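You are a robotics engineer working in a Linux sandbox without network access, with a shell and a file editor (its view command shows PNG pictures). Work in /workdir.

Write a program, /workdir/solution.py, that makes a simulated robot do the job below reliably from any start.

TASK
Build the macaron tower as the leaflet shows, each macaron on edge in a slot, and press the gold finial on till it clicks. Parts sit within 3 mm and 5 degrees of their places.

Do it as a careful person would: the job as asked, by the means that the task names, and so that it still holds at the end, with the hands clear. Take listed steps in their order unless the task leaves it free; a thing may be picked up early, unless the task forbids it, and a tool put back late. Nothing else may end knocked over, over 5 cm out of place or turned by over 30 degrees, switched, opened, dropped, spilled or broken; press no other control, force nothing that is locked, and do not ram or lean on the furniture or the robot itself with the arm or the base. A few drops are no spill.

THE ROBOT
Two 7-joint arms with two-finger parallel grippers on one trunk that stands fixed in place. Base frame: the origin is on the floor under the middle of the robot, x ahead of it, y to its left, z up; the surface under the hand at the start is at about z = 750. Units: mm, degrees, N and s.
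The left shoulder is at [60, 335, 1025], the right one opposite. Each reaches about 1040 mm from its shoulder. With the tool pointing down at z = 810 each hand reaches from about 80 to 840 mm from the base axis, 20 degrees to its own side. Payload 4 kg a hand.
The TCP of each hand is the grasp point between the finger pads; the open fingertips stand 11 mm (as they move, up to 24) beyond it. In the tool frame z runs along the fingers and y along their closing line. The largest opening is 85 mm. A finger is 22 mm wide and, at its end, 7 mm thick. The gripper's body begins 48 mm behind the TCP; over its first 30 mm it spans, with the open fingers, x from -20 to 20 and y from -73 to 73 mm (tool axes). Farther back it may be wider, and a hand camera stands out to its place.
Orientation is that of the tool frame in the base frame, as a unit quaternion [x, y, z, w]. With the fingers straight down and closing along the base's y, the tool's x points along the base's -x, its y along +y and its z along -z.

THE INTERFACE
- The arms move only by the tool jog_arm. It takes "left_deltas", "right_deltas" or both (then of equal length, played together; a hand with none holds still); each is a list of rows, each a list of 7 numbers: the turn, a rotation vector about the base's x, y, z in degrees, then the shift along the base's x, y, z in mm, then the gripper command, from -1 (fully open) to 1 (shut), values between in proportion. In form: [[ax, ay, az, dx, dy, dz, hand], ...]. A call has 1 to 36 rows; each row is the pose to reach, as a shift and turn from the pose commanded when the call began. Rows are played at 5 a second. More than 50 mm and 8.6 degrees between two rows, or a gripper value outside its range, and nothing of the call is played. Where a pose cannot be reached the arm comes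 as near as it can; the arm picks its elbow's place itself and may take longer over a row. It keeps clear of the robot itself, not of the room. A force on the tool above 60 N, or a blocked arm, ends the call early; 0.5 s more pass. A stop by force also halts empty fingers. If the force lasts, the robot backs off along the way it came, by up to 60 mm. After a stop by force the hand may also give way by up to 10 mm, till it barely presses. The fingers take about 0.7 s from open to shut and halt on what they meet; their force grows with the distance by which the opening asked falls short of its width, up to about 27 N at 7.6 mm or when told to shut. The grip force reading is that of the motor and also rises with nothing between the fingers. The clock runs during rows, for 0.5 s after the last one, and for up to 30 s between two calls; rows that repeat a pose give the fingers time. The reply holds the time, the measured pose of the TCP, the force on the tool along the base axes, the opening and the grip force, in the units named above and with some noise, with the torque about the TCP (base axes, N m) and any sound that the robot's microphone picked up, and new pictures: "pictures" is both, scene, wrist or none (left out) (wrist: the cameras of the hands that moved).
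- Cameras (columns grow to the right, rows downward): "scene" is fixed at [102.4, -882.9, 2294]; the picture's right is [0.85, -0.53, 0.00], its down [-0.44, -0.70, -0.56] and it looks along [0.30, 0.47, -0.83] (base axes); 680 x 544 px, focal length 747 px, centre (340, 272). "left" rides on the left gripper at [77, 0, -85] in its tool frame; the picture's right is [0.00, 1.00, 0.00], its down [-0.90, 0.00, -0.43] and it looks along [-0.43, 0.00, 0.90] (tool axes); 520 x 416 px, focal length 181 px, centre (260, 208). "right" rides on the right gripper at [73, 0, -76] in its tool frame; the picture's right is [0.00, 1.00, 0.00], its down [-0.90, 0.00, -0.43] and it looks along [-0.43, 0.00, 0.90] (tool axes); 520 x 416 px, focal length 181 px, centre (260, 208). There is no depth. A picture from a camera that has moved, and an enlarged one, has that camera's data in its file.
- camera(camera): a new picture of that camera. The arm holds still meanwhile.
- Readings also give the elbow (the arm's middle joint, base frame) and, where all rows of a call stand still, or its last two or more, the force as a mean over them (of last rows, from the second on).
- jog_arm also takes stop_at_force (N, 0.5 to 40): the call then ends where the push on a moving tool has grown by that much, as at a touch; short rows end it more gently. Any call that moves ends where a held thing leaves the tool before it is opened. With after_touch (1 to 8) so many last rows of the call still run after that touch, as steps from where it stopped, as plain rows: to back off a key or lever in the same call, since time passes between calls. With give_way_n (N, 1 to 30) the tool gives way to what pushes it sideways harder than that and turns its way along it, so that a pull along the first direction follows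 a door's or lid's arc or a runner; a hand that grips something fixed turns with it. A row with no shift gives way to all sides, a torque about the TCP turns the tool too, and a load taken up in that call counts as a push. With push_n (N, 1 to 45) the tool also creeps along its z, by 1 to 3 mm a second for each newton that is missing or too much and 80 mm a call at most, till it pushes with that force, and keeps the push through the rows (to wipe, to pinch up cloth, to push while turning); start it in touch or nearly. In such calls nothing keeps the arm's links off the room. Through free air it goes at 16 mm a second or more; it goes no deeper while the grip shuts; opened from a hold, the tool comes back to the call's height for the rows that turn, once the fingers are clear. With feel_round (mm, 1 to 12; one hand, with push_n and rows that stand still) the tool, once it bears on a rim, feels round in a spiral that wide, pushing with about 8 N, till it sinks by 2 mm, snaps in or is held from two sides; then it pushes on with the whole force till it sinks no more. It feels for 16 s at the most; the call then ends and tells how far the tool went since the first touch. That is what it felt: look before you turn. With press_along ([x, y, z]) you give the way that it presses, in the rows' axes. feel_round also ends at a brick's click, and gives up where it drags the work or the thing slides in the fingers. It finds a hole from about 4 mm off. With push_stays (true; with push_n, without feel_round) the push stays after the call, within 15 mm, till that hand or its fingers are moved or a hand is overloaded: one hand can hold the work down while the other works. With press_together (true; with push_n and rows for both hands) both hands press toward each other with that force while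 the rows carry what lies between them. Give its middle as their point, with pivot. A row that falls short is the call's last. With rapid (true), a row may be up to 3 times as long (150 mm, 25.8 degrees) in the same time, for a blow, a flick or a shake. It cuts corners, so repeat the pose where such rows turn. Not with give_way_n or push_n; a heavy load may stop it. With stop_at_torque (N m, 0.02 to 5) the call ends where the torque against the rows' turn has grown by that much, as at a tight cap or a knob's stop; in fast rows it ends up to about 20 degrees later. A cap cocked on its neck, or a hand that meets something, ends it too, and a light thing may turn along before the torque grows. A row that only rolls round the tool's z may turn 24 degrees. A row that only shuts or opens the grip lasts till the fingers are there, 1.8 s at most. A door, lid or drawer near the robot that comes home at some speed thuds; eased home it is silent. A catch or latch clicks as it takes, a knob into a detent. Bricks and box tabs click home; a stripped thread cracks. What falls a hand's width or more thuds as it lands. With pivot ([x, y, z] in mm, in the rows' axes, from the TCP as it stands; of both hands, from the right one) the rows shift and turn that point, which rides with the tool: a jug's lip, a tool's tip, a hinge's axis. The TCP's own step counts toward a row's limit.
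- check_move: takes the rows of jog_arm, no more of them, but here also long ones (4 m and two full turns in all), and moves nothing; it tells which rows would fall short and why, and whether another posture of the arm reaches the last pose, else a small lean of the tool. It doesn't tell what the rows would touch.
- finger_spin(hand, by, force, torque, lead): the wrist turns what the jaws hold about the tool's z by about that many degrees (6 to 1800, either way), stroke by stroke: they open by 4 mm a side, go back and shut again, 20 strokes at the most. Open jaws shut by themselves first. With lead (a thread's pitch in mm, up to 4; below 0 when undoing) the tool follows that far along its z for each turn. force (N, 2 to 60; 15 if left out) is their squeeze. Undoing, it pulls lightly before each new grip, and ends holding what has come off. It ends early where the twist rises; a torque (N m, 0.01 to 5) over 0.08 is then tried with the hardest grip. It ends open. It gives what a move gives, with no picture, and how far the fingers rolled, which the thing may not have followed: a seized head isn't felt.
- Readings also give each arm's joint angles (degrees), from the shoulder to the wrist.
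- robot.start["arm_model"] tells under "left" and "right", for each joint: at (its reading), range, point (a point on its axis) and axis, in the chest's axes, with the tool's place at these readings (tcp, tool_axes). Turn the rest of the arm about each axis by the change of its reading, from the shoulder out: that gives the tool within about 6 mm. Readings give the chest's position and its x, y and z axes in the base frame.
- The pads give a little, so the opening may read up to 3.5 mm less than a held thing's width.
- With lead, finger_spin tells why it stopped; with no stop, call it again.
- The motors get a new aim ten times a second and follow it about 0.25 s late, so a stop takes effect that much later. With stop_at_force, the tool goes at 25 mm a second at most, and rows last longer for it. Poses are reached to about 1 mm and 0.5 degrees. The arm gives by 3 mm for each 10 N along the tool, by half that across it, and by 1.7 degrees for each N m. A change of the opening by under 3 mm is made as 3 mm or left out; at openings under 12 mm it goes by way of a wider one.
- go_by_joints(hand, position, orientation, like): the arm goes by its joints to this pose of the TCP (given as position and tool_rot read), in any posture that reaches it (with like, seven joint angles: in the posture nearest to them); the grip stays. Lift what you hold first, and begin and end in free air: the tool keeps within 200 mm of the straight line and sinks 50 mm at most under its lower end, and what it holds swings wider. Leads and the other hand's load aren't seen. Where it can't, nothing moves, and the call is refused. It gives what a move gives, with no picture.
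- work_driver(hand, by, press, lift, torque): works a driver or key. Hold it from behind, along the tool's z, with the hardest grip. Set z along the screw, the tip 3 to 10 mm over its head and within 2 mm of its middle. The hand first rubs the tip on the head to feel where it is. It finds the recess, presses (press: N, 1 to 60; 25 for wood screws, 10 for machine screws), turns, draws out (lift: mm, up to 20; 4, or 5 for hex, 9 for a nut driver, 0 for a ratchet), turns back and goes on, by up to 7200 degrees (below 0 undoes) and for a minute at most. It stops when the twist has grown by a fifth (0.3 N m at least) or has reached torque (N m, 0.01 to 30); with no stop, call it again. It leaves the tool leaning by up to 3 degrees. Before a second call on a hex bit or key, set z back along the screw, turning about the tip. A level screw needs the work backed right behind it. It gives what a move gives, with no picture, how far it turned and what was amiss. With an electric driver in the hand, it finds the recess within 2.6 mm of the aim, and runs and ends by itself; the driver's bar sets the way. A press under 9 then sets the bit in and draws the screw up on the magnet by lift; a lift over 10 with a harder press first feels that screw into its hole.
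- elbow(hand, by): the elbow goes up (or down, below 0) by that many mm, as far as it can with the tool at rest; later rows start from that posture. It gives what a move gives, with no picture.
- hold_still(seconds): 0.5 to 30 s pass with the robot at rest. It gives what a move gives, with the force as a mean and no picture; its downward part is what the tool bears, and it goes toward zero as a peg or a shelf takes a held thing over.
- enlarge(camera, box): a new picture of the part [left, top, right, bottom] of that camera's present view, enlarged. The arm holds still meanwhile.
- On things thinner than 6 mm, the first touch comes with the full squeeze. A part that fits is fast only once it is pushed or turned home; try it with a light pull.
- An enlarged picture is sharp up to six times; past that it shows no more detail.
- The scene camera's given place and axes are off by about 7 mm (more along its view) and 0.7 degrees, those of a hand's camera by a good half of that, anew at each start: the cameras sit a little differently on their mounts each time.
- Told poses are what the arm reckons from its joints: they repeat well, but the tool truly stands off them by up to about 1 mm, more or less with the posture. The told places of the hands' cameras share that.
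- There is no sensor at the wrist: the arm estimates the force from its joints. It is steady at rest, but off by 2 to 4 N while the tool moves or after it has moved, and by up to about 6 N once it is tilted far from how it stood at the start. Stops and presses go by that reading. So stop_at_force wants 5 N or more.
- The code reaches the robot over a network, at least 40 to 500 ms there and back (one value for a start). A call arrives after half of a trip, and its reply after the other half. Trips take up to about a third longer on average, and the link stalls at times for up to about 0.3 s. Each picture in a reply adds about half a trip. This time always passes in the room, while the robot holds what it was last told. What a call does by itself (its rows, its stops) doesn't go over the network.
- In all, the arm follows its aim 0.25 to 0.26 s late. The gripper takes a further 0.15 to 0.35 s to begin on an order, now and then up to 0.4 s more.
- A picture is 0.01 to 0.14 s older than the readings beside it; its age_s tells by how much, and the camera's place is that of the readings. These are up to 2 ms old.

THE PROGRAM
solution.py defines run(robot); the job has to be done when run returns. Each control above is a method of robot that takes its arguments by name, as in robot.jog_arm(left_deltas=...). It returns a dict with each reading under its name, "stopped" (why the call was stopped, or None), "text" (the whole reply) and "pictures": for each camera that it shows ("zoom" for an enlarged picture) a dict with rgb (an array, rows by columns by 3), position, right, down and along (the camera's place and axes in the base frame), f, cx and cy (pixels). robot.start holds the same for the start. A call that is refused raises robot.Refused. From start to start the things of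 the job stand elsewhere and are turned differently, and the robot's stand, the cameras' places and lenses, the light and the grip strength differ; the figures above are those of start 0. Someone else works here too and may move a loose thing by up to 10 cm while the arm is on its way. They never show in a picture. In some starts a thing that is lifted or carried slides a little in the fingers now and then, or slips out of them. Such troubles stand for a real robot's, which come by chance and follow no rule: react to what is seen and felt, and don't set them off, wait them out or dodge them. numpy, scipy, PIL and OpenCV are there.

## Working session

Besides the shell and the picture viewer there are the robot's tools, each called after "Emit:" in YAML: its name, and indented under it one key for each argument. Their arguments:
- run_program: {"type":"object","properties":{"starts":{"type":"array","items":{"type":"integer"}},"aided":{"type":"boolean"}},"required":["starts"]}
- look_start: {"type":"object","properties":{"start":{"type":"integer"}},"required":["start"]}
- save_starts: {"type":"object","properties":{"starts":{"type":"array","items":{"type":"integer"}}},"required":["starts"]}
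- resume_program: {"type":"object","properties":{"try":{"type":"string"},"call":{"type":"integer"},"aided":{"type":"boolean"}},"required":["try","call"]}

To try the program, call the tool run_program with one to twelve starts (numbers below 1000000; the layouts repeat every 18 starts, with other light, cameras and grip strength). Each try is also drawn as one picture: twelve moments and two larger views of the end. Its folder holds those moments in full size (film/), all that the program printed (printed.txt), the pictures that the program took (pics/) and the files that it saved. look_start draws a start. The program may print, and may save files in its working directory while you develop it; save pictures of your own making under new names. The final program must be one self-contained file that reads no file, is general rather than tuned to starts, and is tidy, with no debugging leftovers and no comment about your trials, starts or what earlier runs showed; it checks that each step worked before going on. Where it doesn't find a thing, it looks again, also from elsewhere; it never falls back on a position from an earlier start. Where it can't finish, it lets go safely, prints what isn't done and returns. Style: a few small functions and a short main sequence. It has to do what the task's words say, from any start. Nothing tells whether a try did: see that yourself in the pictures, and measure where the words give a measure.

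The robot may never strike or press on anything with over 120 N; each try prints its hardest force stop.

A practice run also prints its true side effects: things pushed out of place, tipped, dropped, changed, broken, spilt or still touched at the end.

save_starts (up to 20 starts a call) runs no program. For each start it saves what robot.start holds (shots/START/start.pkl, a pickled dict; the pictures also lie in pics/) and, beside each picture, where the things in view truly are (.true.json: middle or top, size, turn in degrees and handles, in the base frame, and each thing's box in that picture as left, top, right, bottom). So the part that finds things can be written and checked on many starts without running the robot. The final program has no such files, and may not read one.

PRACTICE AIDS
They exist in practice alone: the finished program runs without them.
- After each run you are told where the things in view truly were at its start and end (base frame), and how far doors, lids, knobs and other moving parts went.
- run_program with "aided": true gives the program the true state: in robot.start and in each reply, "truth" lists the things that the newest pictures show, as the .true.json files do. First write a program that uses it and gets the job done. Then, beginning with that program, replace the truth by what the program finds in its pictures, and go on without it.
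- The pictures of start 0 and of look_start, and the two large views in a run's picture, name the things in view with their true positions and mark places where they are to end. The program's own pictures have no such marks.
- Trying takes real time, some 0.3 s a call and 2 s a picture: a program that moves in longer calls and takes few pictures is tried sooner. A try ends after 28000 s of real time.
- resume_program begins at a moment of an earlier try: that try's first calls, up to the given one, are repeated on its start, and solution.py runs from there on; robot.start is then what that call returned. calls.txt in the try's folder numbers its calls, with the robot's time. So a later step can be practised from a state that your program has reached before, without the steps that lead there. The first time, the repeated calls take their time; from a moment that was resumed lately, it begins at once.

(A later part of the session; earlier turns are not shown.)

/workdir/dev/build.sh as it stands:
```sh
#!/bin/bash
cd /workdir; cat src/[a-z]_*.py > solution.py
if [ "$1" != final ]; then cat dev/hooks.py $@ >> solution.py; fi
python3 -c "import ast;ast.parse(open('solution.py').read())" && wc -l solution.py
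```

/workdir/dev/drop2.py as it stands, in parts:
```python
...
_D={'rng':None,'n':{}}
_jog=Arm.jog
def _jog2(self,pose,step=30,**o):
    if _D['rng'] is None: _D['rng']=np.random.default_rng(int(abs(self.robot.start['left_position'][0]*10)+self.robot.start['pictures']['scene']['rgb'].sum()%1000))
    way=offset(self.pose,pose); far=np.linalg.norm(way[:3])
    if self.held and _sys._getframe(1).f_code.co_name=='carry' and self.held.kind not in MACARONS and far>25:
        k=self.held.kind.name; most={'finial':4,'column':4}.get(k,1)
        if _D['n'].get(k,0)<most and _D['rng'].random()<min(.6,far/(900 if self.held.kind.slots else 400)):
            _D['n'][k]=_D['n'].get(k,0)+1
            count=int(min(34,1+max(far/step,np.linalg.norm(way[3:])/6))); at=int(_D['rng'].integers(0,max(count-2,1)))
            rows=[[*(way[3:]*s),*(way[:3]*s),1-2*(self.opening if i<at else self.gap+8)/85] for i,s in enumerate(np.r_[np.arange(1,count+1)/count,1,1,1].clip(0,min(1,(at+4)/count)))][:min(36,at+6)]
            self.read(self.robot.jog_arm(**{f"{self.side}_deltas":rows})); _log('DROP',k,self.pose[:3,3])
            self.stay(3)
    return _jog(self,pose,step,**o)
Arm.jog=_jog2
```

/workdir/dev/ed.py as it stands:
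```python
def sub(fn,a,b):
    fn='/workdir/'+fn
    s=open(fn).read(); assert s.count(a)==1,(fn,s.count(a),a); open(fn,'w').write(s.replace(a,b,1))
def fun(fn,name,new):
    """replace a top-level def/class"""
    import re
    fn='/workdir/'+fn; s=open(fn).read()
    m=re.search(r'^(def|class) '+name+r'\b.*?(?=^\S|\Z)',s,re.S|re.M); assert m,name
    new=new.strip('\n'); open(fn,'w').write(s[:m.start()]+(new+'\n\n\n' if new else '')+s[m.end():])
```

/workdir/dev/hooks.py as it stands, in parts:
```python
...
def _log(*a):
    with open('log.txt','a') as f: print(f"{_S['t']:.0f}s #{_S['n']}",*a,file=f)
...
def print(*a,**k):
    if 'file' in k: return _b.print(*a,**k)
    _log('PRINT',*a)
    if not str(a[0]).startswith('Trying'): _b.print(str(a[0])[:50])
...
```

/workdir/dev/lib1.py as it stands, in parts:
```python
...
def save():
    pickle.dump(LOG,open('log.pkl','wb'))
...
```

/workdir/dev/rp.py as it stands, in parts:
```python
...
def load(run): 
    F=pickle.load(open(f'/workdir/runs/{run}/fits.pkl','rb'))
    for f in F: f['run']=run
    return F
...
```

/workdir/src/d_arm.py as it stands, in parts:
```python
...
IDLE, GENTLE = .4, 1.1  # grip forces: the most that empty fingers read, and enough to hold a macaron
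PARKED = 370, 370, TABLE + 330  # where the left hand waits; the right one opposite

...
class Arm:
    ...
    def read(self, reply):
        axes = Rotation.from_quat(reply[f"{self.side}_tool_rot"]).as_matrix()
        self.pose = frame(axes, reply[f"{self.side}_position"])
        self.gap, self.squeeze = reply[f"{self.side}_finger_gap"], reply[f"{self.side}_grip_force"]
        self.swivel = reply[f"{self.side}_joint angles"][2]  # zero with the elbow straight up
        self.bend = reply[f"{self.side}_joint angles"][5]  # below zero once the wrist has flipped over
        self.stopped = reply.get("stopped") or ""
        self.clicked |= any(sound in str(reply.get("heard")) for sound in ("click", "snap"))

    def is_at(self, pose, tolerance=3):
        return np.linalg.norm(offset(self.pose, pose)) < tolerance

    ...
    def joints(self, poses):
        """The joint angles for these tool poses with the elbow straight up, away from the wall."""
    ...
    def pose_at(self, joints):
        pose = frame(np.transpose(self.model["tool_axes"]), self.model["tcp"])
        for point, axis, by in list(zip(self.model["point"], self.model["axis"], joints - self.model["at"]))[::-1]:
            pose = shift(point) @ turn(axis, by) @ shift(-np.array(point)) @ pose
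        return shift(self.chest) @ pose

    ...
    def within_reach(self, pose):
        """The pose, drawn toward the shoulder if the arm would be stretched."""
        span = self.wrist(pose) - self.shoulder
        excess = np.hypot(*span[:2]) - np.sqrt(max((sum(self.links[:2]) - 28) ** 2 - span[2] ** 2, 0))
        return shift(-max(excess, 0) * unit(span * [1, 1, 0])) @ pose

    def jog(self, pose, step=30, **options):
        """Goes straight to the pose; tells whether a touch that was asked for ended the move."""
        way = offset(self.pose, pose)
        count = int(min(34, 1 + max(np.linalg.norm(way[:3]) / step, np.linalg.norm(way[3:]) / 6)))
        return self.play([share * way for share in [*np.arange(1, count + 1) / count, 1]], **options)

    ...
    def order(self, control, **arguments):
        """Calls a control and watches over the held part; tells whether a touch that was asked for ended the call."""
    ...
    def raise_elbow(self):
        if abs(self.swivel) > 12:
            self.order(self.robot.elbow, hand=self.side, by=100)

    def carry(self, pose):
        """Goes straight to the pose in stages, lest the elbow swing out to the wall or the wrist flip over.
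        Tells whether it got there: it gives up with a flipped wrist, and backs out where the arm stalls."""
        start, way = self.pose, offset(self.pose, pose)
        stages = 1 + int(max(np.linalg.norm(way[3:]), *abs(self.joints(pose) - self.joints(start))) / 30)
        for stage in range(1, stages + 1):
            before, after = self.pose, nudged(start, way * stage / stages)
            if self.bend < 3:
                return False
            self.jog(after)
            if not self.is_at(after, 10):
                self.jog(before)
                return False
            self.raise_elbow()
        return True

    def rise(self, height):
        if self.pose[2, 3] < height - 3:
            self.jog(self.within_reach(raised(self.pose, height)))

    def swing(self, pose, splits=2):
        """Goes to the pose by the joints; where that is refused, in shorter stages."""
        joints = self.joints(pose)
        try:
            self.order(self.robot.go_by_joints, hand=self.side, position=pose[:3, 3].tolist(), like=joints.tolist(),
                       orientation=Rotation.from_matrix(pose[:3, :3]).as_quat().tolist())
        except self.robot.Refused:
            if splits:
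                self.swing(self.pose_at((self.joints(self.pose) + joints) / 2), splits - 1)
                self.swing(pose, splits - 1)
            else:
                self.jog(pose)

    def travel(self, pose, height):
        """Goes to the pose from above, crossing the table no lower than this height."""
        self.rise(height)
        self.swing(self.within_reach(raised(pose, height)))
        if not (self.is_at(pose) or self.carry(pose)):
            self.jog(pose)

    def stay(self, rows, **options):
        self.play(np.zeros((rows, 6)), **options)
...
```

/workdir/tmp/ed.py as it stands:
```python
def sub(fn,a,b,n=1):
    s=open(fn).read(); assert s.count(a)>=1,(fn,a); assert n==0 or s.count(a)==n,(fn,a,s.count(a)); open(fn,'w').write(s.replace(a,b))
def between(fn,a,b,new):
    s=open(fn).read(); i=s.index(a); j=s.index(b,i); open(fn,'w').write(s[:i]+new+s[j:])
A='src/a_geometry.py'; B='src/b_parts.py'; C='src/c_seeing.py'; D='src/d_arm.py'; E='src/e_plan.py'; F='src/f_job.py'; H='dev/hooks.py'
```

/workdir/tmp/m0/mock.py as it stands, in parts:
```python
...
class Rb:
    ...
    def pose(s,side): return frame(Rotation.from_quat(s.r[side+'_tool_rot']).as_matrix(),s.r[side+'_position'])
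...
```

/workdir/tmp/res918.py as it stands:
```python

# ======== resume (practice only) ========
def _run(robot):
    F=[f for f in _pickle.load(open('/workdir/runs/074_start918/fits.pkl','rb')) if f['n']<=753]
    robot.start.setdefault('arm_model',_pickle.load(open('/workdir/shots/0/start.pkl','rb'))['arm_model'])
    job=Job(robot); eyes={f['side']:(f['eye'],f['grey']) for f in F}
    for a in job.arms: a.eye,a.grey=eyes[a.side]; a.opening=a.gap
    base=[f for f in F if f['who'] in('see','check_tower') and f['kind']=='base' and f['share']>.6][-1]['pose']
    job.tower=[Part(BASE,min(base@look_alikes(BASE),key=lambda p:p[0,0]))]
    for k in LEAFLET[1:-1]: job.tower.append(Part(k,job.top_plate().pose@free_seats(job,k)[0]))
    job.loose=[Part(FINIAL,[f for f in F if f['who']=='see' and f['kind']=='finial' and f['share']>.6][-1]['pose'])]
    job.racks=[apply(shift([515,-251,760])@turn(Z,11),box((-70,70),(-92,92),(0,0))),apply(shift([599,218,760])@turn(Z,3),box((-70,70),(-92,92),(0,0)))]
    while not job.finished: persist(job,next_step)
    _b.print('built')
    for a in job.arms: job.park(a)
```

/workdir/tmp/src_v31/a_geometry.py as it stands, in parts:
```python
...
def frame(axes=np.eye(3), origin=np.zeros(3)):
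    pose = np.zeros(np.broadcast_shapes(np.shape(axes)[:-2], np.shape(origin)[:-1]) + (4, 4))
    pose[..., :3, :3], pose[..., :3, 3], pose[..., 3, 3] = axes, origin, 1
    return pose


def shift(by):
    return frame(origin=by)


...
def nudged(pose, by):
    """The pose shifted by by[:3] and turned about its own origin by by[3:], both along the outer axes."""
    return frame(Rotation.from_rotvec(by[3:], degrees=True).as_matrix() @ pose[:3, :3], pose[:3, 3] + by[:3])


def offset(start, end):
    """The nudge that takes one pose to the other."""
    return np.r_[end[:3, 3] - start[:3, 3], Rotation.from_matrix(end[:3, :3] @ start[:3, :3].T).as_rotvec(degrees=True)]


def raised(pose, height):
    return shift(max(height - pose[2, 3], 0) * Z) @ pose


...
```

```bash
cd /workdir && python3 - <<'E'
exec(open('tmp/ed.py').read())
sub(D,'''        self.swivel = reply[f"{self.side}_joint angles"][2]  # zero with the elbow straight up
        self.bend = reply[f"{self.side}_joint angles"][5]  # below zero once the wrist has flipped over
''','''        self.angles = np.array(reply[f"{self.side}_joint angles"])
        self.swivel, self.bend = self.angles[[2, 5]]  # zero with the elbow straight up, and with a straight wrist
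''')
sub(D,'''PARKED = 370''','''STRAIGHT = 12  # a wrist that is bent less than this is about to flip over, or has
PARKED = 370''')
sub(D,'''        if abs(self.swivel) > 12:
''','''        if abs(self.swivel) > 12 and self.bend > STRAIGHT:
''')
between(D,'''    def carry(self''','''    def rise(''','''    def unflip(self):
        """Bends a wrist that has flipped over back through its straight position; the TCP stays where it is."""
        for _ in range(8):
            if self.bend < STRAIGHT:
                self.jog(frame(self.pose_at(self.angles + [0, 0, 0, 0, 0, 12, 0])[:3, :3], self.pose[:3, 3]))

    def carry(self, pose):
        """Goes straight to the pose, in stages: in one long turn the elbow would swing out to the wall.
        Tells whether it got there: it gives up before the wrist flips over, and backs out where the arm stalls."""
        start, way = self.pose, offset(self.pose, pose)
        stages = 1 + int(np.linalg.norm(way[3:]) / 30)
        for stage in range(1, stages + 1):
            before, after = self.pose, nudged(start, way * stage / stages)
            if self.bend < STRAIGHT:
                return False
            self.jog(after)
            if not self.is_at(after, 10):
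                self.jog(before)
                return False
            self.raise_elbow()
        return True

''')
sub(D,'''        self.rise(height)
        self.swing(self.within_reach(raised(pose, height)))
        if not (self.is_at(pose) or self.carry(pose)):
''','''        self.rise(height)
        if self.bend < 0:
            self.unflip()
        self.swing(self.within_reach(raised(pose, height)))
        if not self.is_at(pose):
''')
E
cat > tmp/forceflip.py <<'E'
_re=Arm.raise_elbow; _once=[1]
def _re2(self):
    if self.held and self.bend<STRAIGHT and _once:
        _once.pop(); _log('FORCED FLIP')
        for _ in range(2): self.order(self.robot.elbow,hand=self.side,by=100)
    else: _re(self)
Arm.raise_elbow=_re2
E
dev/build.sh tmp/res918.py
```

```text
1404 solution.py
```

Emit:
resume_program:
  try: "074_start918"
  call: 753
  aided: true

```text
start 918: the program ran to its end; ended at 1047 s after 68 calls; force stops 0; side effects: none; picture: runs/076_start918/film.png
truly, at the start (base frame, mm): tower base middle [640.0, -13.0, 773.0], turned -80.0 degrees; tower column middle [435.0, 233.0, 776.0], turned -134.0 degrees; large tier middle [768.0, 252.0, 768.0], turned -90.0 degrees; tower column middle [521.0, -397.0, 776.0], turned -154.0 degrees; small tier middle [753.0, -338.0, 768.0], turned -76.0 degrees; purple macaron middle [559.0, 274.0, 780.0], turned 3.0 degrees; purple macaron middle [483.0, -258.0, 780.0], turned 11.0 degrees; purple macaron middle [639.0, 162.0, 780.0], turned 3.0 degrees; purple macaron middle [545.0, -187.0, 780.0], turned 11.0 degrees; purple macaron middle [565.0, 158.0, 780.0], turned 3.0 degrees; teal macaron middle [556.0, -244.0, 780.0], turned 11.0 degrees; teal macaron middle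 [562.0, 216.0, 780.0], turned 3.0 degrees; teal macaron middle [633.0, 278.0, 780.0], turned 3.0 degrees; teal macaron middle [494.0, -315.0, 780.0], turned 11.0 degrees; white macaron middle [473.0, -201.0, 780.0], turned 11.0 degrees; white macaron middle [636.0, 220.0, 780.0], turned 3.0 degrees
truly, at the end (base frame, mm): tower base middle [640.0, -13.0, 773.0], turned -80.0 degrees; large tier middle [641.0, -13.0, 842.0], turned -80.0 degrees; small tier middle [641.0, -13.0, 906.0], turned -79.0 degrees; purple macaron middle [571.0, -25.0, 784.0], turned 10.0 degrees; purple macaron middle [607.0, 49.0, 784.0], turned -63.0 degrees; purple macaron middle [629.0, -82.0, 784.0], turned 81.0 degrees; purple macaron middle [701.0, -44.0, 784.0], turned -26.0 degrees; teal macaron middle [589.0, -23.0, 848.0], turned 10.0 degrees; teal macaron middle [650.0, -65.0, 848.0], turned 100.0 degrees; white macaron middle [653.0, 24.0, 912.0], turned 71.0 degrees; white macaron middle [669.0, -44.0, 912.0], turned -49.0 degrees; white macaron middle [603.0, -20.0, 912.0], turned 11.0 degrees; tower finial middle [641.0, -13.0, 941.0], turned -119.0 degrees; macaron rack middle [520.0, -251.0, 763.0], turned -79.0 degrees; macaron rack middle [599.0, 218.0, 763.0], turned -87.0 degrees
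built
```

```bash
cd /workdir; d=$(ls -d runs/* | tail -1); echo $d; grep -v -E 'MEAN|SEE' $d/log.txt | sed -E 's/F \[[^]]*\] //' | sed -n '8,26p' | cut -c1-170; grep -c TROUBLE $d/log.txt; dev/build.sh tmp/res918.py tmp/forceflip.py
```

```text
runs/076_start918
952s #8 LOWER short -0.2 off [ 0.5 -0.4 -0.2 -0.1  0.5 -0. ] cpu 0.0
954s #9     jog r [ 595.2 -436.1  776.2] gap 30.8 31.6 q [-56  59 -51 116 -58 -18 110] elb -632    
956s #10     jog r [ 595.4 -436.1  821.1] gap 30.8 31.4 q [-52  48 -44 116 -72  -8 117] elb -577    
956s #12 FIT check_grip 0.95 75 d [ 0.4 -0.1 -0.7  0.2 -0.5 -0.2] finial [ 615.4 -429.9  810.1] tilt 85.5 az -164 | err [-0.6  0.1  0.1] tyaw 27.0 ttilt 86
956s #12 PLAN_DELIVERY lean 51 camz -0.77 head -60 cpu 0.0
956s #12 PLAN_CARRY finial from 821 [ 595.4 -436.1] in [0.  6.1] low 860 861 stops 3 turn 109 safe 1048 cpu 0.0
959s #13     jog r [ 595.2 -436.  1047.8] gap 30.8 31.3 q [-18  15   6 100 -36  42  62] elb -369    
967s #14     go_ r [ 453.1  -13.9 1048.1] gap 30.8 31.7 q [ 12  34   1  80 -48  88 -60] elb -285    
970s #15     jog r [452.9 -14.5 859.9] gap 30.8 31.1 q [ 11  50  -1  90 -51  70 -41] elb -273    
970s #17 FIT check_grip 0.91 75 d [ 0.1  0.4 -0.5 -0.4 -0.4  0.5] finial [448.   -5.9 838.4] tilt 0.9 az -6 | err [-0.  -0.9 -0.6] tyaw -59.0 ttilt 1
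973s #18     jog r [452.9 -13.  817.9] gap 30.8 31.7 q [ 11  54  -2  91 -52  66 -37] elb -270 9   
976s #19     jog r [453.4 -13.5 800.8] gap 30.8 31.7 q [ 11  56  -2  91 -52  65 -35] elb -269 8   
976s #19 LOWER short 0.2 off [ 0.4 -0.   0.2 -0.1 -0.1 -0. ] cpu 0.0
977s #20     jog r [453.4 -13.6 800.8] gap 43.2 0.0 q [ 11  56  -2  91 -52  65 -35] elb -269    
979s #21     jog r [452.9 -13.8 846.5] gap 43.2 0.0 q [ 11  51  -2  91 -51  68 -39] elb -271    
979s #21 CHOOSE finial right cost 0.49 seat True mid 56 at [448.4  -4.9 792.5] lean 5 camz 0.09 head 90 width 31 depth 10.0 cpu 0.3
981s #22     jog r [ 452.8  -13.3 1046.9] gap 43.2 0.0 q [ 12  34  -1  80 -47  87 -60] elb -288    
988s #23     go_ r [ 448.1  -10.4 1047.6] gap 43.2 0.0 q [35 25 -2 75 -3 78 53] elb -231    
990s #24     jog r [448.8 -11.9 880.2] gap 43.2 0.1 q [35 34 -2 93 -4 51 56] elb -198    
0
1411 solution.py
```

Emit:
resume_program:
  try: "074_start918"
  call: 753
  aided: true

```text
start 918: the program ran to its end; ended at 1052 s after 67 calls; force stops 0; side effects: none; picture: runs/077_start918/film.png
truly, at the start (base frame, mm): tower base middle [640.0, -13.0, 773.0], turned -80.0 degrees; tower column middle [435.0, 233.0, 776.0], turned -134.0 degrees; large tier middle [768.0, 252.0, 768.0], turned -90.0 degrees; tower column middle [521.0, -397.0, 776.0], turned -154.0 degrees; small tier middle [753.0, -338.0, 768.0], turned -76.0 degrees; purple macaron middle [559.0, 274.0, 780.0], turned 3.0 degrees; purple macaron middle [483.0, -258.0, 780.0], turned 11.0 degrees; purple macaron middle [639.0, 162.0, 780.0], turned 3.0 degrees; purple macaron middle [545.0, -187.0, 780.0], turned 11.0 degrees; purple macaron middle [565.0, 158.0, 780.0], turned 3.0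 degrees; teal macaron middle [556.0, -244.0, 780.0], turned 11.0 degrees; teal macaron middle [562.0, 216.0, 780.0], turned 3.0 degrees; teal macaron middle [633.0, 278.0, 780.0], turned 3.0 degrees; teal macaron middle [494.0, -315.0, 780.0], turned 11.0 degrees; white macaron middle [473.0, -201.0, 780.0], turned 11.0 degrees; white macaron middle [636.0, 220.0, 780.0], turned 3.0 degrees
truly, at the end (base frame, mm): tower base middle [640.0, -13.0, 773.0], turned -80.0 degrees; large tier middle [640.0, -13.0, 842.0], turned -80.0 degrees; small tier middle [641.0, -13.0, 906.0], turned -79.0 degrees; purple macaron middle [571.0, -25.0, 784.0], turned 10.0 degrees; purple macaron middle [607.0, 49.0, 784.0], turned -63.0 degrees; purple macaron middle [629.0, -82.0, 784.0], turned 81.0 degrees; purple macaron middle [701.0, -44.0, 784.0], turned -26.0 degrees; teal macaron middle [589.0, -23.0, 848.0], turned 10.0 degrees; teal macaron middle [650.0, -65.0, 848.0], turned 100.0 degrees; white macaron middle [653.0, 24.0, 912.0], turned 71.0 degrees; white macaron middle [669.0, -44.0, 912.0], turned -49.0 degrees; white macaron middle [603.0, -20.0, 912.0], turned 11.0 degrees; tower finial middle [641.0, -13.0, 941.0], turned -103.0 degrees; macaron rack middle [520.0, -251.0, 763.0], turned -79.0 degrees; macaron rack middle [599.0, 218.0, 763.0], turned -87.0 degrees
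built
```

```bash
cd /workdir; d=$(ls -d runs/* | tail -1); echo $d; grep -v -E 'MEAN|SEE' $d/log.txt | sed -E 's/F \[[^]]*\] //' | sed -n '11,40p' | cut -c1-170; grep -c TROUBLE $d/log.txt
```

```text
runs/077_start918
956s #12 FIT check_grip 0.96 76 d [ 0.5  0.  -1.2 -0.1 -0.4  0.1] finial [ 614.9 -429.5  810.1] tilt 85.6 az -164 | err [-1.1  0.5  0.1] tyaw 9.0 ttilt 86
956s #12 PLAN_DELIVERY lean 50 camz -0.76 head -60 cpu 0.0
956s #12 FORCED FLIP
961s #13     elb r [ 594.5 -435.2  820.8] gap 30.8 31.3 q [-46  43 -32 117  34  -4   8] elb -540    
964s #14     elb r [ 594.6 -435.2  820.8] gap 30.8 31.4 q [-36  40 -17 117  72 -13 -34] elb -491    
964s #14 PLAN_CARRY finial from 821 [ 594.6 -435.2] in [0.  5.2] low 860 861 stops 3 turn 109 safe 1048 cpu 0.0
967s #15     jog r [ 594.3 -435.2 1047.7] gap 30.8 31.8 q [-74  42 -86  99  46  44  -6] elb -595    
976s #16     go_ r [ 453.4  -13.8 1047.2] gap 30.8 31.2 q [ 12  34   0  80 -46  87 -61] elb -287    
978s #17     jog r [453.5 -14.4 861.6] gap 30.8 31.9 q [ 11  49  -2  90 -49  69 -42] elb -275    
978s #19 FIT check_grip 0.99 74 d [-0.   0.2 -0.9 -0.4 -1.6  0.4] finial [448.4  -5.9 839.9] tilt 1.9 az -44 | err [ 0.4 -0.9 -0.1] tyaw -60.0 ttilt 0
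981s #20     jog r [452.8 -12.7 817.9] gap 30.8 31.2 q [ 12  53  -2  91 -50  64 -39] elb -268 9   
984s #21     jog r [453.1 -12.4 801.8] gap 30.8 31.3 q [ 12  55  -2  91 -50  63 -37] elb -267 8   
984s #21 LOWER short 0.8 off [ 0.1  0.6  0.8 -0.1 -0.1  0.2] cpu 0.0
986s #22     jog r [453.1 -12.4 801.9] gap 43.2 0.0 q [ 11  54  -2  92 -51  63 -37] elb -268    
987s #23     jog r [452.6 -12.3 846.5] gap 43.2 0.0 q [ 12  50  -2  91 -49  66 -41] elb -270    
987s #23 CHOOSE finial right cost 0.49 seat True mid 56 at [448.4  -4.9 792.5] lean 5 camz 0.09 head 90 width 31 depth 10.0 cpu 0.3
990s #24     jog r [ 452.6  -12.7 1048. ] gap 43.2 0.0 q [ 12  33  -1  80 -45  86 -62] elb -287    
997s #25     go_ r [ 449.3  -11.  1048.1] gap 43.2 0.1 q [35 25 -3 74 -3 78 53] elb -234    
999s #26     jog r [447.9 -10.6 880. ] gap 43.2 0.1 q [35 34 -3 93 -3 51 54] elb -199    
1000s #27     jog r [448.  -10.5 880.5] gap 43.2 0.2 q [35 34 -3 93 -3 51 54] elb -199    
1002s #30     jog r [447.7  -6.2 845.5] gap 43.2 0.0 q [35 37 -4 95 -3 45 56] elb -190    
1004s #31     jog r [449.   -4.7 822.4] gap 43.2 0.1 q [35 39 -3 95 -2 43 55] elb -180 9   
1006s #32     jog r [447.6  -5.4 806.1] gap 43.2 0.0 q [35 41 -4 96 -3 41 56] elb -177 8   
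1006s #32 LOWER short 0.3 off [-0.7 -0.   0.3  0.   0.4  0. ] cpu 0.0
1008s #33     jog r [447.8  -5.5 806.6] gap 31.2 33.4 q [35 41 -4 96 -3 41 56] elb -177    
1010s #34     jog r [447.9  -5.2 851.2] gap 31.2 33.4 q [36 37 -3 94 -4 47 56] elb -189    
1010s #36 FIT check_grip 0.50 60 d [-2.  -0.4  1.9  1.4  0.8  0.1] finial [447.7  -5.5 821.6] tilt 1.6 az -34 | err [ 0.7 -1.5 -1.4] tyaw -61.0 ttilt 0
1010s #36 PLAN_DELIVERY lean 4 camz 0.08 head 45 cpu 0.0
1010s #36 PLAN_CARRY finial from 851 [447.9  -5.2] in [2.1 0. ] low 950 1038 stops 3 turn 46 safe 1048 cpu 0.2
1013s #37     jog r [449.9  -5.4 950.1] gap 31.2 33.1 q [35 30 -3 86 -3 62 55] elb -216    
0
```

```bash
cd /workdir && cat > tmp/forceflip.py <<'E'
_re=Arm.raise_elbow; _once=[1]
def _re2(self):
    if self.held and self.bend<STRAIGHT and _once:
        _once.pop(); _log('FORCED FLIP')
        for _ in range(3): self.order(self.robot.elbow,hand=self.side,by=100)
        self.jog(shift(40*Z)@self.pose); self.order(self.robot.elbow,hand=self.side,by=100)
    else: _re(self)
Arm.raise_elbow=_re2
E
dev/build.sh tmp/res918.py tmp/forceflip.py
```

```text
1412 solution.py
```

Emit:
resume_program:
  try: "074_start918"
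  call: 753
  aided: true

```text
start 918: the program ran to its end; ended at 1063 s after 75 calls; force stops 0; side effects: none; picture: runs/078_start918/film.png
truly, at the start (base frame, mm): tower base middle [640.0, -13.0, 773.0], turned -80.0 degrees; tower column middle [435.0, 233.0, 776.0], turned -134.0 degrees; large tier middle [768.0, 252.0, 768.0], turned -90.0 degrees; tower column middle [521.0, -397.0, 776.0], turned -154.0 degrees; small tier middle [753.0, -338.0, 768.0], turned -76.0 degrees; purple macaron middle [559.0, 274.0, 780.0], turned 3.0 degrees; purple macaron middle [483.0, -258.0, 780.0], turned 11.0 degrees; purple macaron middle [639.0, 162.0, 780.0], turned 3.0 degrees; purple macaron middle [545.0, -187.0, 780.0], turned 11.0 degrees; purple macaron middle [565.0, 158.0, 780.0], turned 3.0 degrees; teal macaron middle [556.0, -244.0, 780.0], turned 11.0 degrees; teal macaron middle [562.0, 216.0, 780.0], turned 3.0 degrees; teal macaron middle [633.0, 278.0, 780.0], turned 3.0 degrees; teal macaron middle [494.0, -315.0, 780.0], turned 11.0 degrees; white macaron middle [473.0, -201.0, 780.0], turned 11.0 degrees; white macaron middle [636.0, 220.0, 780.0], turned 3.0 degrees
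truly, at the end (base frame, mm): tower base middle [640.0, -13.0, 773.0], turned -80.0 degrees; large tier middle [641.0, -13.0, 842.0], turned -80.0 degrees; small tier middle [641.0, -13.0, 906.0], turned -79.0 degrees; purple macaron middle [571.0, -25.0, 784.0], turned 10.0 degrees; purple macaron middle [607.0, 49.0, 784.0], turned -63.0 degrees; purple macaron middle [629.0, -82.0, 784.0], turned 81.0 degrees; purple macaron middle [701.0, -44.0, 784.0], turned -26.0 degrees; teal macaron middle [589.0, -23.0, 848.0], turned 10.0 degrees; teal macaron middle [650.0, -65.0, 848.0], turned 100.0 degrees; white macaron middle [653.0, 24.0, 912.0], turned 71.0 degrees; white macaron middle [669.0, -44.0, 912.0], turned -49.0 degrees; white macaron middle [603.0, -20.0, 912.0], turned 11.0 degrees; tower finial middle [641.0, -13.0, 941.0], turned -104.0 degrees; macaron rack middle [520.0, -251.0, 763.0], turned -79.0 degrees; macaron rack middle [599.0, 218.0, 763.0], turned -87.0 degrees
built
```

```bash
cd /workdir; d=$(ls -d runs/* | tail -1); echo $d; grep -v -E 'MEAN|SEE' $d/log.txt | sed -E 's/F \[[^]]*\] //' | sed -n '13,40p' | cut -c1-190; grep -c TROUBLE $d/log.txt
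```

```text
runs/078_start918
956s #12 FORCED FLIP
962s #13     elb r [ 595.1 -435.5  822. ] gap 30.8 31.5 q [-44  42 -31 116  38  -4   3] elb -532    
964s #14     elb r [ 594.7 -436.1  822.1] gap 30.8 31.0 q [-33  39 -14 117  77 -14 -40] elb -477    
965s #15     elb r [ 594.7 -436.1  821.9] gap 30.8 31.3 q [-33  39 -14 117  77 -14 -40] elb -477    
966s #16     jog r [ 595.3 -435.6  862.1] gap 30.8 31.1 q [-32  33 -13 115 102 -14 -68] elb -457    
968s #17     elb r [ 595.1 -435.6  861.7] gap 30.8 31.3 q [-32  33 -13 115 102 -14 -68] elb -457    
968s #17 PLAN_CARRY finial from 862 [ 595.1 -435.6] in [0.  5.6] low 862 861 stops 3 turn 109 safe 1048 cpu 0.0
970s #18     jog r [ 594.5 -436.2 1047.7] gap 30.8 31.0 q [ -11   14   15  101  140  -43 -115] elb -357    
971s #19     jog r [ 594.3 -435.2 1048.1] gap 30.8 30.7 q [  -5   10   14  112  141  -22 -118] elb -342    
973s #20     jog r [ 594.6 -435.7 1048. ] gap 30.8 31.3 q [   0    8   11  121  140    0 -121] elb -336    
974s #21     jog r [ 594.5 -435.3 1047.1] gap 30.8 31.2 q [   8   11   12  129  139   23 -127] elb -324    
974s #22 REFUSED go_by_joints it found no way there; nothing moved {'position': array([ 454.,  -14., 1048.]), 'like': array([ 12.,  35.,   0.,  79., -47.,  88., -61.])}
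981s #23     go_ r [ 516.  -466.1  974.6] gap 30.8 31.7 q [  6  23   1 104  44  56 -91] elb -317    
986s #24     go_ r [ 453.8  -13.5 1047.6] gap 30.8 30.8 q [ 12  35  -1  79 -47  88 -61] elb -287    
988s #25     jog r [453.7 -14.6 861.7] gap 30.8 30.9 q [ 10  50  -2  90 -49  70 -42] elb -276    
988s #27 FIT check_grip 0.96 76 d [ 0.8  0.4 -0.5 -0.4 -0.9  0.5] finial [448.3  -6.3 839.1] tilt 1.1 az -19 | err [ 0.3 -1.3  0.1] tyaw -61.0 ttilt 0
992s #28     jog r [452.9 -13.1 818.3] gap 30.8 31.1 q [ 11  54  -3  91 -50  65 -38] elb -272 9   
994s #29     jog r [453.6 -13.  801.9] gap 30.8 31.3 q [ 10  56  -3  90 -50  64 -37] elb -272 8   
994s #29 LOWER short 0.2 off [ 0.3  0.1  0.2  0.1  0.2 -0. ] cpu 0.0
996s #30     jog r [453.7 -13.  802. ] gap 43.2 0.0 q [ 11  56  -3  90 -50  65 -37] elb -270    
998s #31     jog r [453.5 -13.3 846.7] gap 43.2 0.0 q [ 11  51  -3  90 -49  68 -41] elb -275    
998s #31 CHOOSE finial right cost 0.49 seat True mid 56 at [448.4  -4.9 792.5] lean 5 camz 0.09 head 90 width 31 depth 10.0 cpu 0.3
1000s #32     jog r [ 453.7  -13.4 1047.9] gap 43.2 0.0 q [ 12  34  -1  79 -46  88 -61] elb -287    
1007s #33     go_ r [ 448.8  -10.7 1047.5] gap 43.2 0.1 q [36 25 -2 75 -3 77 53] elb -231    
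1009s #34     jog r [448.3 -11.  880.6] gap 43.2 0.1 q [36 34 -2 93 -4 51 55] elb -199    
1010s #35     jog r [448.3 -10.9 880.9] gap 43.2 0.1 q [36 34 -2 93 -4 51 55] elb -199    
1012s #38     jog r [448.2  -5.8 845.7] gap 43.2 0.1 q [35 37 -3 94 -4 46 56] elb -187    
1014s #39     jog r [447.6  -4.9 822.8] gap 43.2 0.1 q [36 39 -2 95 -3 42 55] elb -179 9   
0
```

```bash
cd /workdir && grep -h TROUBLE runs/074_start9{15,16,00}/log.txt | grep -v tower | cut -c1-100; for f in runs/06[2-9]*/log.txt runs/074_start91[56]/log.txt; do echo -n "$(grep -c REFUSED $f) "; done; echo; python3 - <<'E'
import json,glob,numpy as np
for d in ['073_start915','073_start916','072_start900']:
    L=[l.split() for l in open(f'/workdir/runs/{d}/calls.txt') if l.split() and l.split()[0].isdigit()]
    fs=sorted(glob.glob(f'/workdir/runs/{d}/pics/*_[lr]*t.json'))
    out=[]
    for f in fs:
        n=int(f.split('/')[-1].split('_')[0]); j=json.load(open(f))
        if 300<n<520 and j['position'][0]>600 and j['position'][1]>150 and 'left' in f: out.append((n,[round(x) for x in j['position']]))
    print(d,out)
E
```

```text
419s #355 TROUBLE the column slipped out of the fingers
1050s #899 TROUBLE the finial slipped out of the fingers
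1165s #837 TROUBLE the finial is not where it was
3 0 0 0 0 0 0 0 0 0 0 0 0 0 0 0 0 0 0 6 0 0 1 0 0 0 0 3 0 0 3 0 
073_start915 [(414, [818, 310, 1026]), (484, [840, 344, 1029]), (492, [877, 348, 951]), (517, [666, 275, 962])]
073_start916 [(388, [609, 419, 923]), (395, [603, 432, 896]), (406, [669, 180, 983]), (408, [669, 180, 983]), (412, [673, 188, 914]), (419, [671, 178, 1012]), (426, [814, 495, 1028]), (502, [856, 428, 1030]), (509, [902, 431, 954])]
072_start900 [(314, [642, 163, 931]), (425, [805, 242, 1026]), (497, [816, 346, 1025]), (505, [834, 351, 941])]
```

```bash
cd /workdir && python3 - <<'E'
import glob,json
from PIL import Image,ImageDraw
S=[('073_start915',414,484),('073_start916',426,502),('072_start900',425,497)]
W,H=390,312
M=Image.new('RGB',(W*4,H*3))
for r,(d,a,b) in enumerate(S):
    fs=[f for f in sorted(glob.glob(f'/workdir/runs/{d}/pics/*.png'))]
    num=lambda f:int(f.split('/')[-1].split('_')[0])
    pick=[f for f in fs if num(f) in (a,a+1)]+[[f for f in fs if num(f)>a+2 and 'zoom' not in f][0]]+[f for f in fs if num(f)==b]
    for c,f in enumerate(pick):
        im=Image.open(f).convert('RGB'); im.thumbnail((W,H)); j=json.load(open(f[:-4]+'.json'))
        ImageDraw.Draw(im).text((4,4),d+' '+f.split('/')[-1]+' '+str([round(x) for x in j['position']]),fill=(255,255,0)); M.paste(im,(W*c,H*r))
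M.save('/workdir/tmp/mont.png')
E
```

```text
(no output)
```

View /workdir/tmp/mont.png

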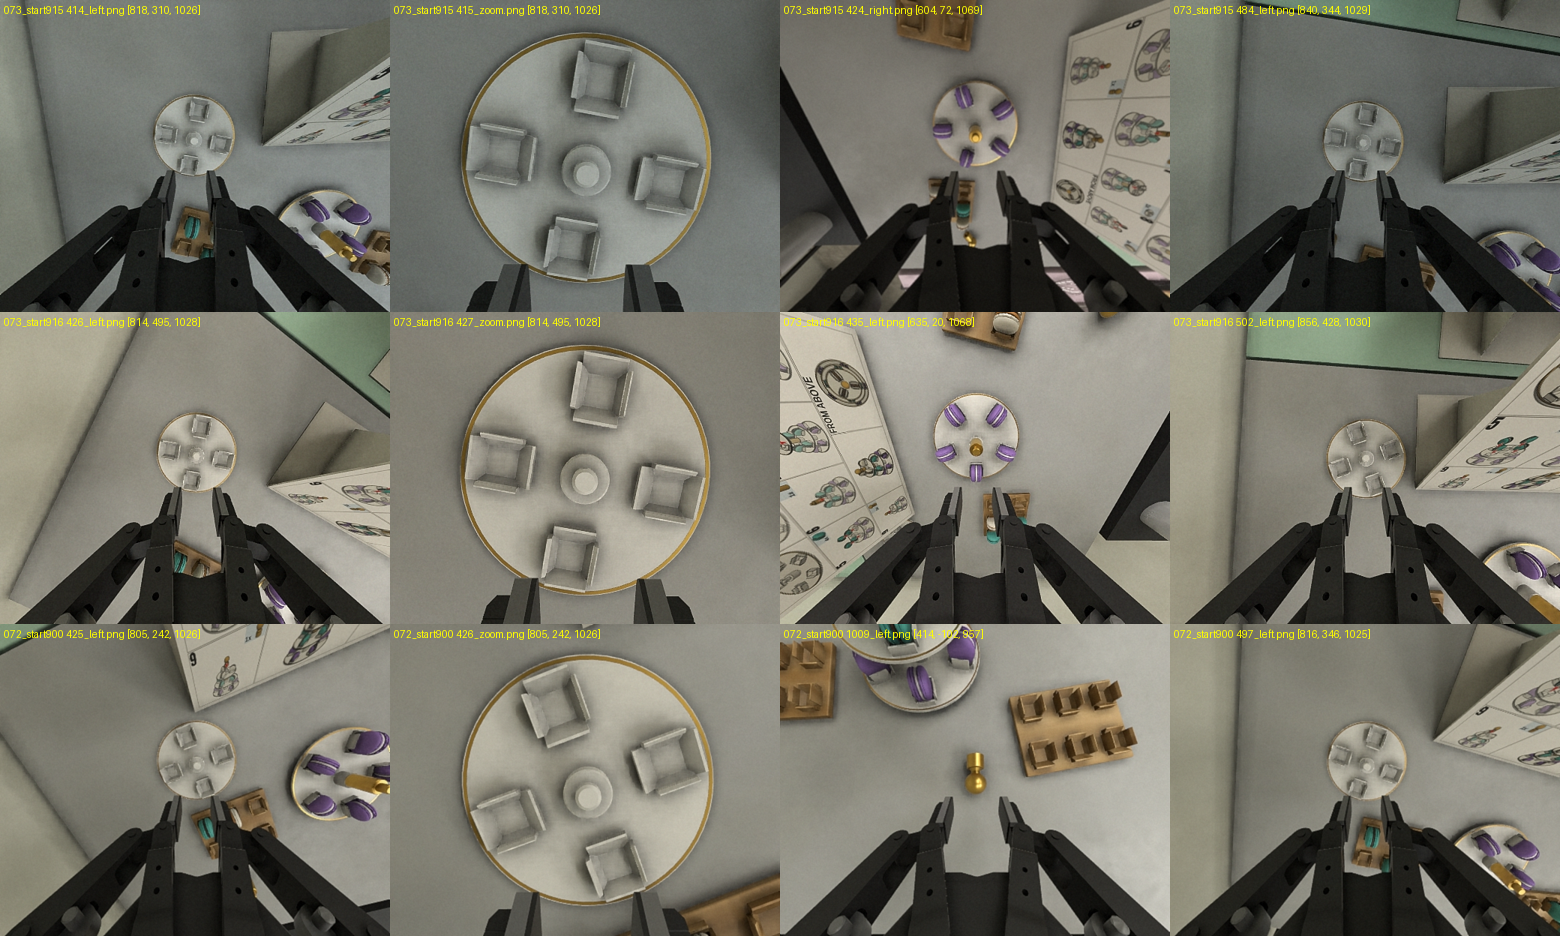

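```bash
cd /workdir && python3 - <<'E'
import glob,json
from PIL import Image,ImageDraw
W,H=312,250
M=Image.new('RGB',(W*6,H*4))
num=lambda f:int(f.split('/')[-1].split('_')[0])
for r,d in enumerate(['072_start900','072_start901']):
    fs=sorted([f for f in glob.glob(f'/workdir/runs/{d}/pics/*.png') if 'zoom' not in f],key=num)
    P=[(num(f),f.split('_')[-1][0],[round(x) for x in json.load(open(f[:-4]+'.json'))['position']]) for f in fs]
    print(d,P[-30:])
E
```

```text
072_start900 [(879, 'r', [628, -42, 1127]), (881, 'r', [629, -42, 1127]), (885, 'r', [668, 66, 1062]), (892, 'r', [628, -50, 1155]), (894, 'r', [628, -50, 1155]), (899, 'r', [579, -443, 954]), (906, 'r', [610, -435, 935]), (936, 'r', [568, -190, 964]), (947, 'r', [449, 58, 972]), (951, 'r', [575, 25, 1196]), (953, 'r', [575, 25, 1196]), (961, 'l', [539, 23, 1153]), (964, 'l', [540, 293, 1154]), (967, 'r', [540, -24, 1154]), (969, 'r', [540, -294, 1155]), (972, 'r', [416, -116, 950]), (977, 'r', [416, -206, 951]), (983, 'r', [466, -41, 917]), (990, 'r', [456, -50, 888]), (998, 'r', [527, -105, 903]), (1009, 'l', [414, -102, 957]), (1016, 'l', [444, -102, 934]), (1028, 'l', [510, 104, 845]), (1040, 'r', [448, 56, 973]), (1047, 'r', [450, 61, 943]), (1053, 'r', [651, -10, 1128]), (1055, 'r', [651, -10, 1128]), (1059, 'r', [699, 16, 1088]), (1063, 'r', [700, 17, 1062]), (1068, 'r', [651, -13, 1159])]
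072_start901 [(801, 'r', [555, -63, 1155]), (803, 'r', [555, -63, 1154]), (808, 'r', [614, -553, 947]), (813, 'r', [510, 15, 1197]), (815, 'r', [510, 15, 1197]), (823, 'l', [541, 23, 1154]), (826, 'l', [541, 294, 1155]), (829, 'r', [540, -23, 1155]), (831, 'r', [540, -293, 1155]), (836, 'l', [541, 23, 1154]), (839, 'l', [540, 294, 1154]), (841, 'l', [651, -2, 1154]), (843, 'l', [718, 330, 1154]), (846, 'l', [371, 150, 1153]), (849, 'r', [539, -24, 1155]), (852, 'r', [539, -294, 1156]), (856, 'r', [650, 3, 1155]), (859, 'r', [716, -330, 1155]), (863, 'r', [703, -592, 968]), (868, 'r', [702, -682, 968]), (875, 'r', [725, -526, 940]), (882, 'r', [726, -524, 911]), (887, 'r', [453, 131, 924]), (899, 'l', [371, 25, 946]), (907, 'l', [390, 62, 932]), (915, 'l', [561, 105, 1051]), (917, 'l', [562, 105, 1051]), (921, 'l', [546, 54, 1008]), (925, 'l', [546, 54, 981]), (930, 'l', [563, 107, 1082])]
```

```bash
cd /workdir && for f in runs/06[2-9]*/log.txt runs/074_start91[56]/log.txt; do if grep -q REFUSED $f; then echo == $f; grep -B1 -A1 REFUSED $f | sed -E 's/F \[[^]]*\] //; s/array//g; s/ +/ /g' | cut -c1-175 | head -9; fi; done
```

```text
== runs/062_start0/log.txt
1166s #787 jog r [ 447.1 -442.7 1047.7] gap 22.1 0.0 q [-16 14 1 91 -1 76 18] elb -362 
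1166s #788 REFUSED go_by_joints it found no way there; nothing moved {'position': ([ 527., -437., 1047.]), 'like': ([ -8., 54., 0., 32., 11., 129., 18.])}
1169s #789 go_ r [ 498.9 -450.1 1053.5] gap 22.1 0.1 q [-11 34 2 61 5 103 18] elb -381 
1169s #790 REFUSED go_by_joints it found no way there; nothing moved {'position': ([ 527., -437., 1047.]), 'like': ([ -8., 54., 0., 32., 11., 129., 18.])}
1171s #791 go_ r [ 516.1 -446.1 1051. ] gap 22.1 0.0 q [-10 44 0 47 8 116 18] elb -384 
1171s #792 REFUSED go_by_joints it found no way there; nothing moved {'position': ([ 527., -437., 1047.]), 'like': ([ -8., 54., 0., 32., 11., 129., 18.])}
1173s #793 jog r [ 517.4 -444.1 1049.6] gap 22.1 0.1 q [ -4 46 16 45 0 118 24] elb -355 
== runs/068_start11/log.txt
1449s #1259 CHOOSE finial right cost 4.04 seat False mid 49 at [ 564.9 -294.8 765.5] lean 26 camz -0.44 head -10 width 31 depth 10.0 cpu 0.2
1449s #1260 REFUSED go_by_joints it found no way there; nothing moved {'position': ([ 567., -300., 1047.]), 'like': ([ 1., 51., 0., 32., -5., 122., -12.])}
1452s #1261 go_ r [ 606.7 -126.9 1039.4] gap 37.5 0.1 q [ 21 49 1 33 0 107 -27] elb -222 
1452s #1262 REFUSED go_by_joints it found no way there; nothing moved {'position': ([ 567., -300., 1047.]), 'like': ([ 1., 51., 0., 32., -5., 122., -12.])}
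1453s #1263 go_ r [ 592.3 -217.1 1039.8] gap 37.5 0.0 q [ 11 50 0 32 -2 114 -20] elb -276 
1453s #1264 REFUSED go_by_joints it found no way there; nothing moved {'position': ([ 567., -300., 1047.]), 'like': ([ 1., 51., 0., 32., -5., 122., -12.])}
1455s #1265 jog r [ 578.3 -263.2 1045. ] gap 37.5 0.1 q [ 5 50 -1 34 -4 118 -16] elb -308 
--
1682s #1412 go_ r [ 369.9 -370.4 1080. ] gap 22.4 0.0 q [ 14 0 22 100 0 80 8] elb -335 
== runs/068_start16/log.txt
889s #769 jog l [ 418.7 -97.7 1046.4] gap 31.6 19.5 q [ 30 57 -5 32 -36 116 116] elb 156 
889s #770 REFUSED go_by_joints it found no way there; nothing moved {'position': ([ 633., 163., 1047.]), 'like': ([ -3., 38., 0., 64., -40., 81., -80.])}
894s #771 go_ l [ 545.1 2.9 1048.5] gap 31.6 20.4 q [ 14 47 0 49 -40 99 19] elb 257 
== runs/068_start8/log.txt
1131s #946 jog r [ 547.9 -334. 1046.9] gap 22.0 0.1 q [ 0 25 0 74 0 81 1] elb -336 
1131s #947 REFUSED go_by_joints it found no way there; nothing moved {'position': ([ 559., -248., 1047.]), 'like': ([ 11., 51., 0., 32., 4., 122., 9.])}
1133s #948 go_ r [ 563.3 -290.7 1048.1] gap 22.0 0.0 q [ 5 38 -1 53 3 102 4] elb -311 
1133s #949 REFUSED go_by_joints it found no way there; nothing moved {'position': ([ 559., -248., 1047.]), 'like': ([ 11., 51., 0., 32., 4., 122., 9.])}
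1134s #950 go_ r [ 563.4 -267.5 1047.6] gap 22.0 0.0 q [ 8 45 -2 43 4 112 6] elb -294 
1134s #951 REFUSED go_by_joints it found no way there; nothing moved {'position': ([ 559., -248., 1047.]), 'like': ([ 11., 51., 0., 32., 4., 122., 9.])}
1135s #952 jog r [ 561.1 -257.4 1047.2] gap 22.0 0.0 q [ 11 48 2 38 2 117 9] elb -276 
== runs/074_start915/log.txt
1010s #871 CHOOSE finial right cost 2.10 seat False mid 51 at [ 593.1 -414.9 765.5] lean 36 camz 0.59 head 118 width 31 depth 10.0 cpu 0.2
1010s #872 REFUSED go_by_joints it found no way there; nothing moved {'position': ([ 571., -432., 1047.]), 'like': ([-24., 54., 0., 32., -25., 121., 134.])}
1016s #873 go_ r [ 600.5 -216.5 1042.3] gap 37.6 0.0 q [ 6 45 1 41 -12 105 50] elb -304 
1016s #874 REFUSED go_by_joints it found no way there; nothing moved {'position': ([ 571., -432., 1047.]), 'like': ([-24., 54., 0., 32., -25., 121., 134.])}
1019s #875 go_ r [ 596.8 -323.5 1041.4] gap 37.6 0.1 q [ -9 49 0 37 -18 113 92] elb -382 
1019s #876 REFUSED go_by_joints it found no way there; nothing moved {'position': ([ 571., -432., 1047.]), 'like': ([-24., 54., 0., 32., -25., 121., 134.])}
1022s #877 jog r [ 568.6 -431.7 1046. ] gap 37.6 0.0 q [-32 55 -31 34 -4 118 125] elb -518 
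```

```bash
cd /workdir && python3 - <<'E'
exec(open('tmp/ed.py').read())
sub(D,'''                self.swing(self.pose_at((self.joints(self.pose) + joints) / 2), splits - 1)
''','''                halfway = self.pose_at((self.joints(self.pose) + joints) / 2)
                self.swing(self.within_reach(raised(halfway, pose[2, 3])), splits - 1)
''')
open(H,'a').write('''_jog=Arm.jog
def _jog2(self,pose,*a,**k):
    r=_jog(self,pose,*a,**k); d=offset(self.pose,pose)
    if not r and np.linalg.norm(d)>6: _log('SHORT',_sys._getframe(1).f_code.co_name,_sys._getframe(2).f_code.co_name,_sys._getframe(3).f_code.co_name,d,self.angles)
    return r
Arm.jog=_jog2
_carry=Arm.carry
def _carry2(self,pose):
    r=_carry(self,pose)
    if not r: _log('GAVEUP',self.angles)
    return r
Arm.carry=_carry2
''')
E
dev/build.sh; cat dev/mockall.sh; timeout 500 dev/mockall.sh 2>&1 | tail -20
```

```text
1402 solution.py
#!/bin/bash
cd /workdir
for k in 0 1; do (mkdir -p tmp/m$k; sed "s#/workdir/tmp/mock#/workdir/tmp/m$k#g" dev/mock.py > tmp/m$k/mock.py; python3 tmp/m$k/mock.py $(seq $k 2 17) | grep -v "is built") & done; wait
0 calls 828 picks 19 troubles 0 
2 calls 836 picks 19 troubles 0 
4 calls 822 picks 19 troubles 0 
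6 calls 809 picks 18 troubles 0 
8 calls 837 picks 19 troubles 0 
10 calls 853 picks 19 troubles 0 
12 calls 797 picks 18 troubles 0 
14 calls 839 picks 19 troubles 0 
16 calls 800 picks 18 troubles 0 
1 calls 800 picks 18 troubles 0 
3 calls 824 picks 19 troubles 0 
5 calls 787 picks 18 troubles 0 
7 calls 831 picks 19 troubles 0 
9 calls 804 picks 18 troubles 0 
11 calls 830 picks 18 troubles 0 
13 calls 874 picks 20 troubles 0 
15 calls 801 picks 18 troubles 0 
17 calls 838 picks 19 troubles 0 
```

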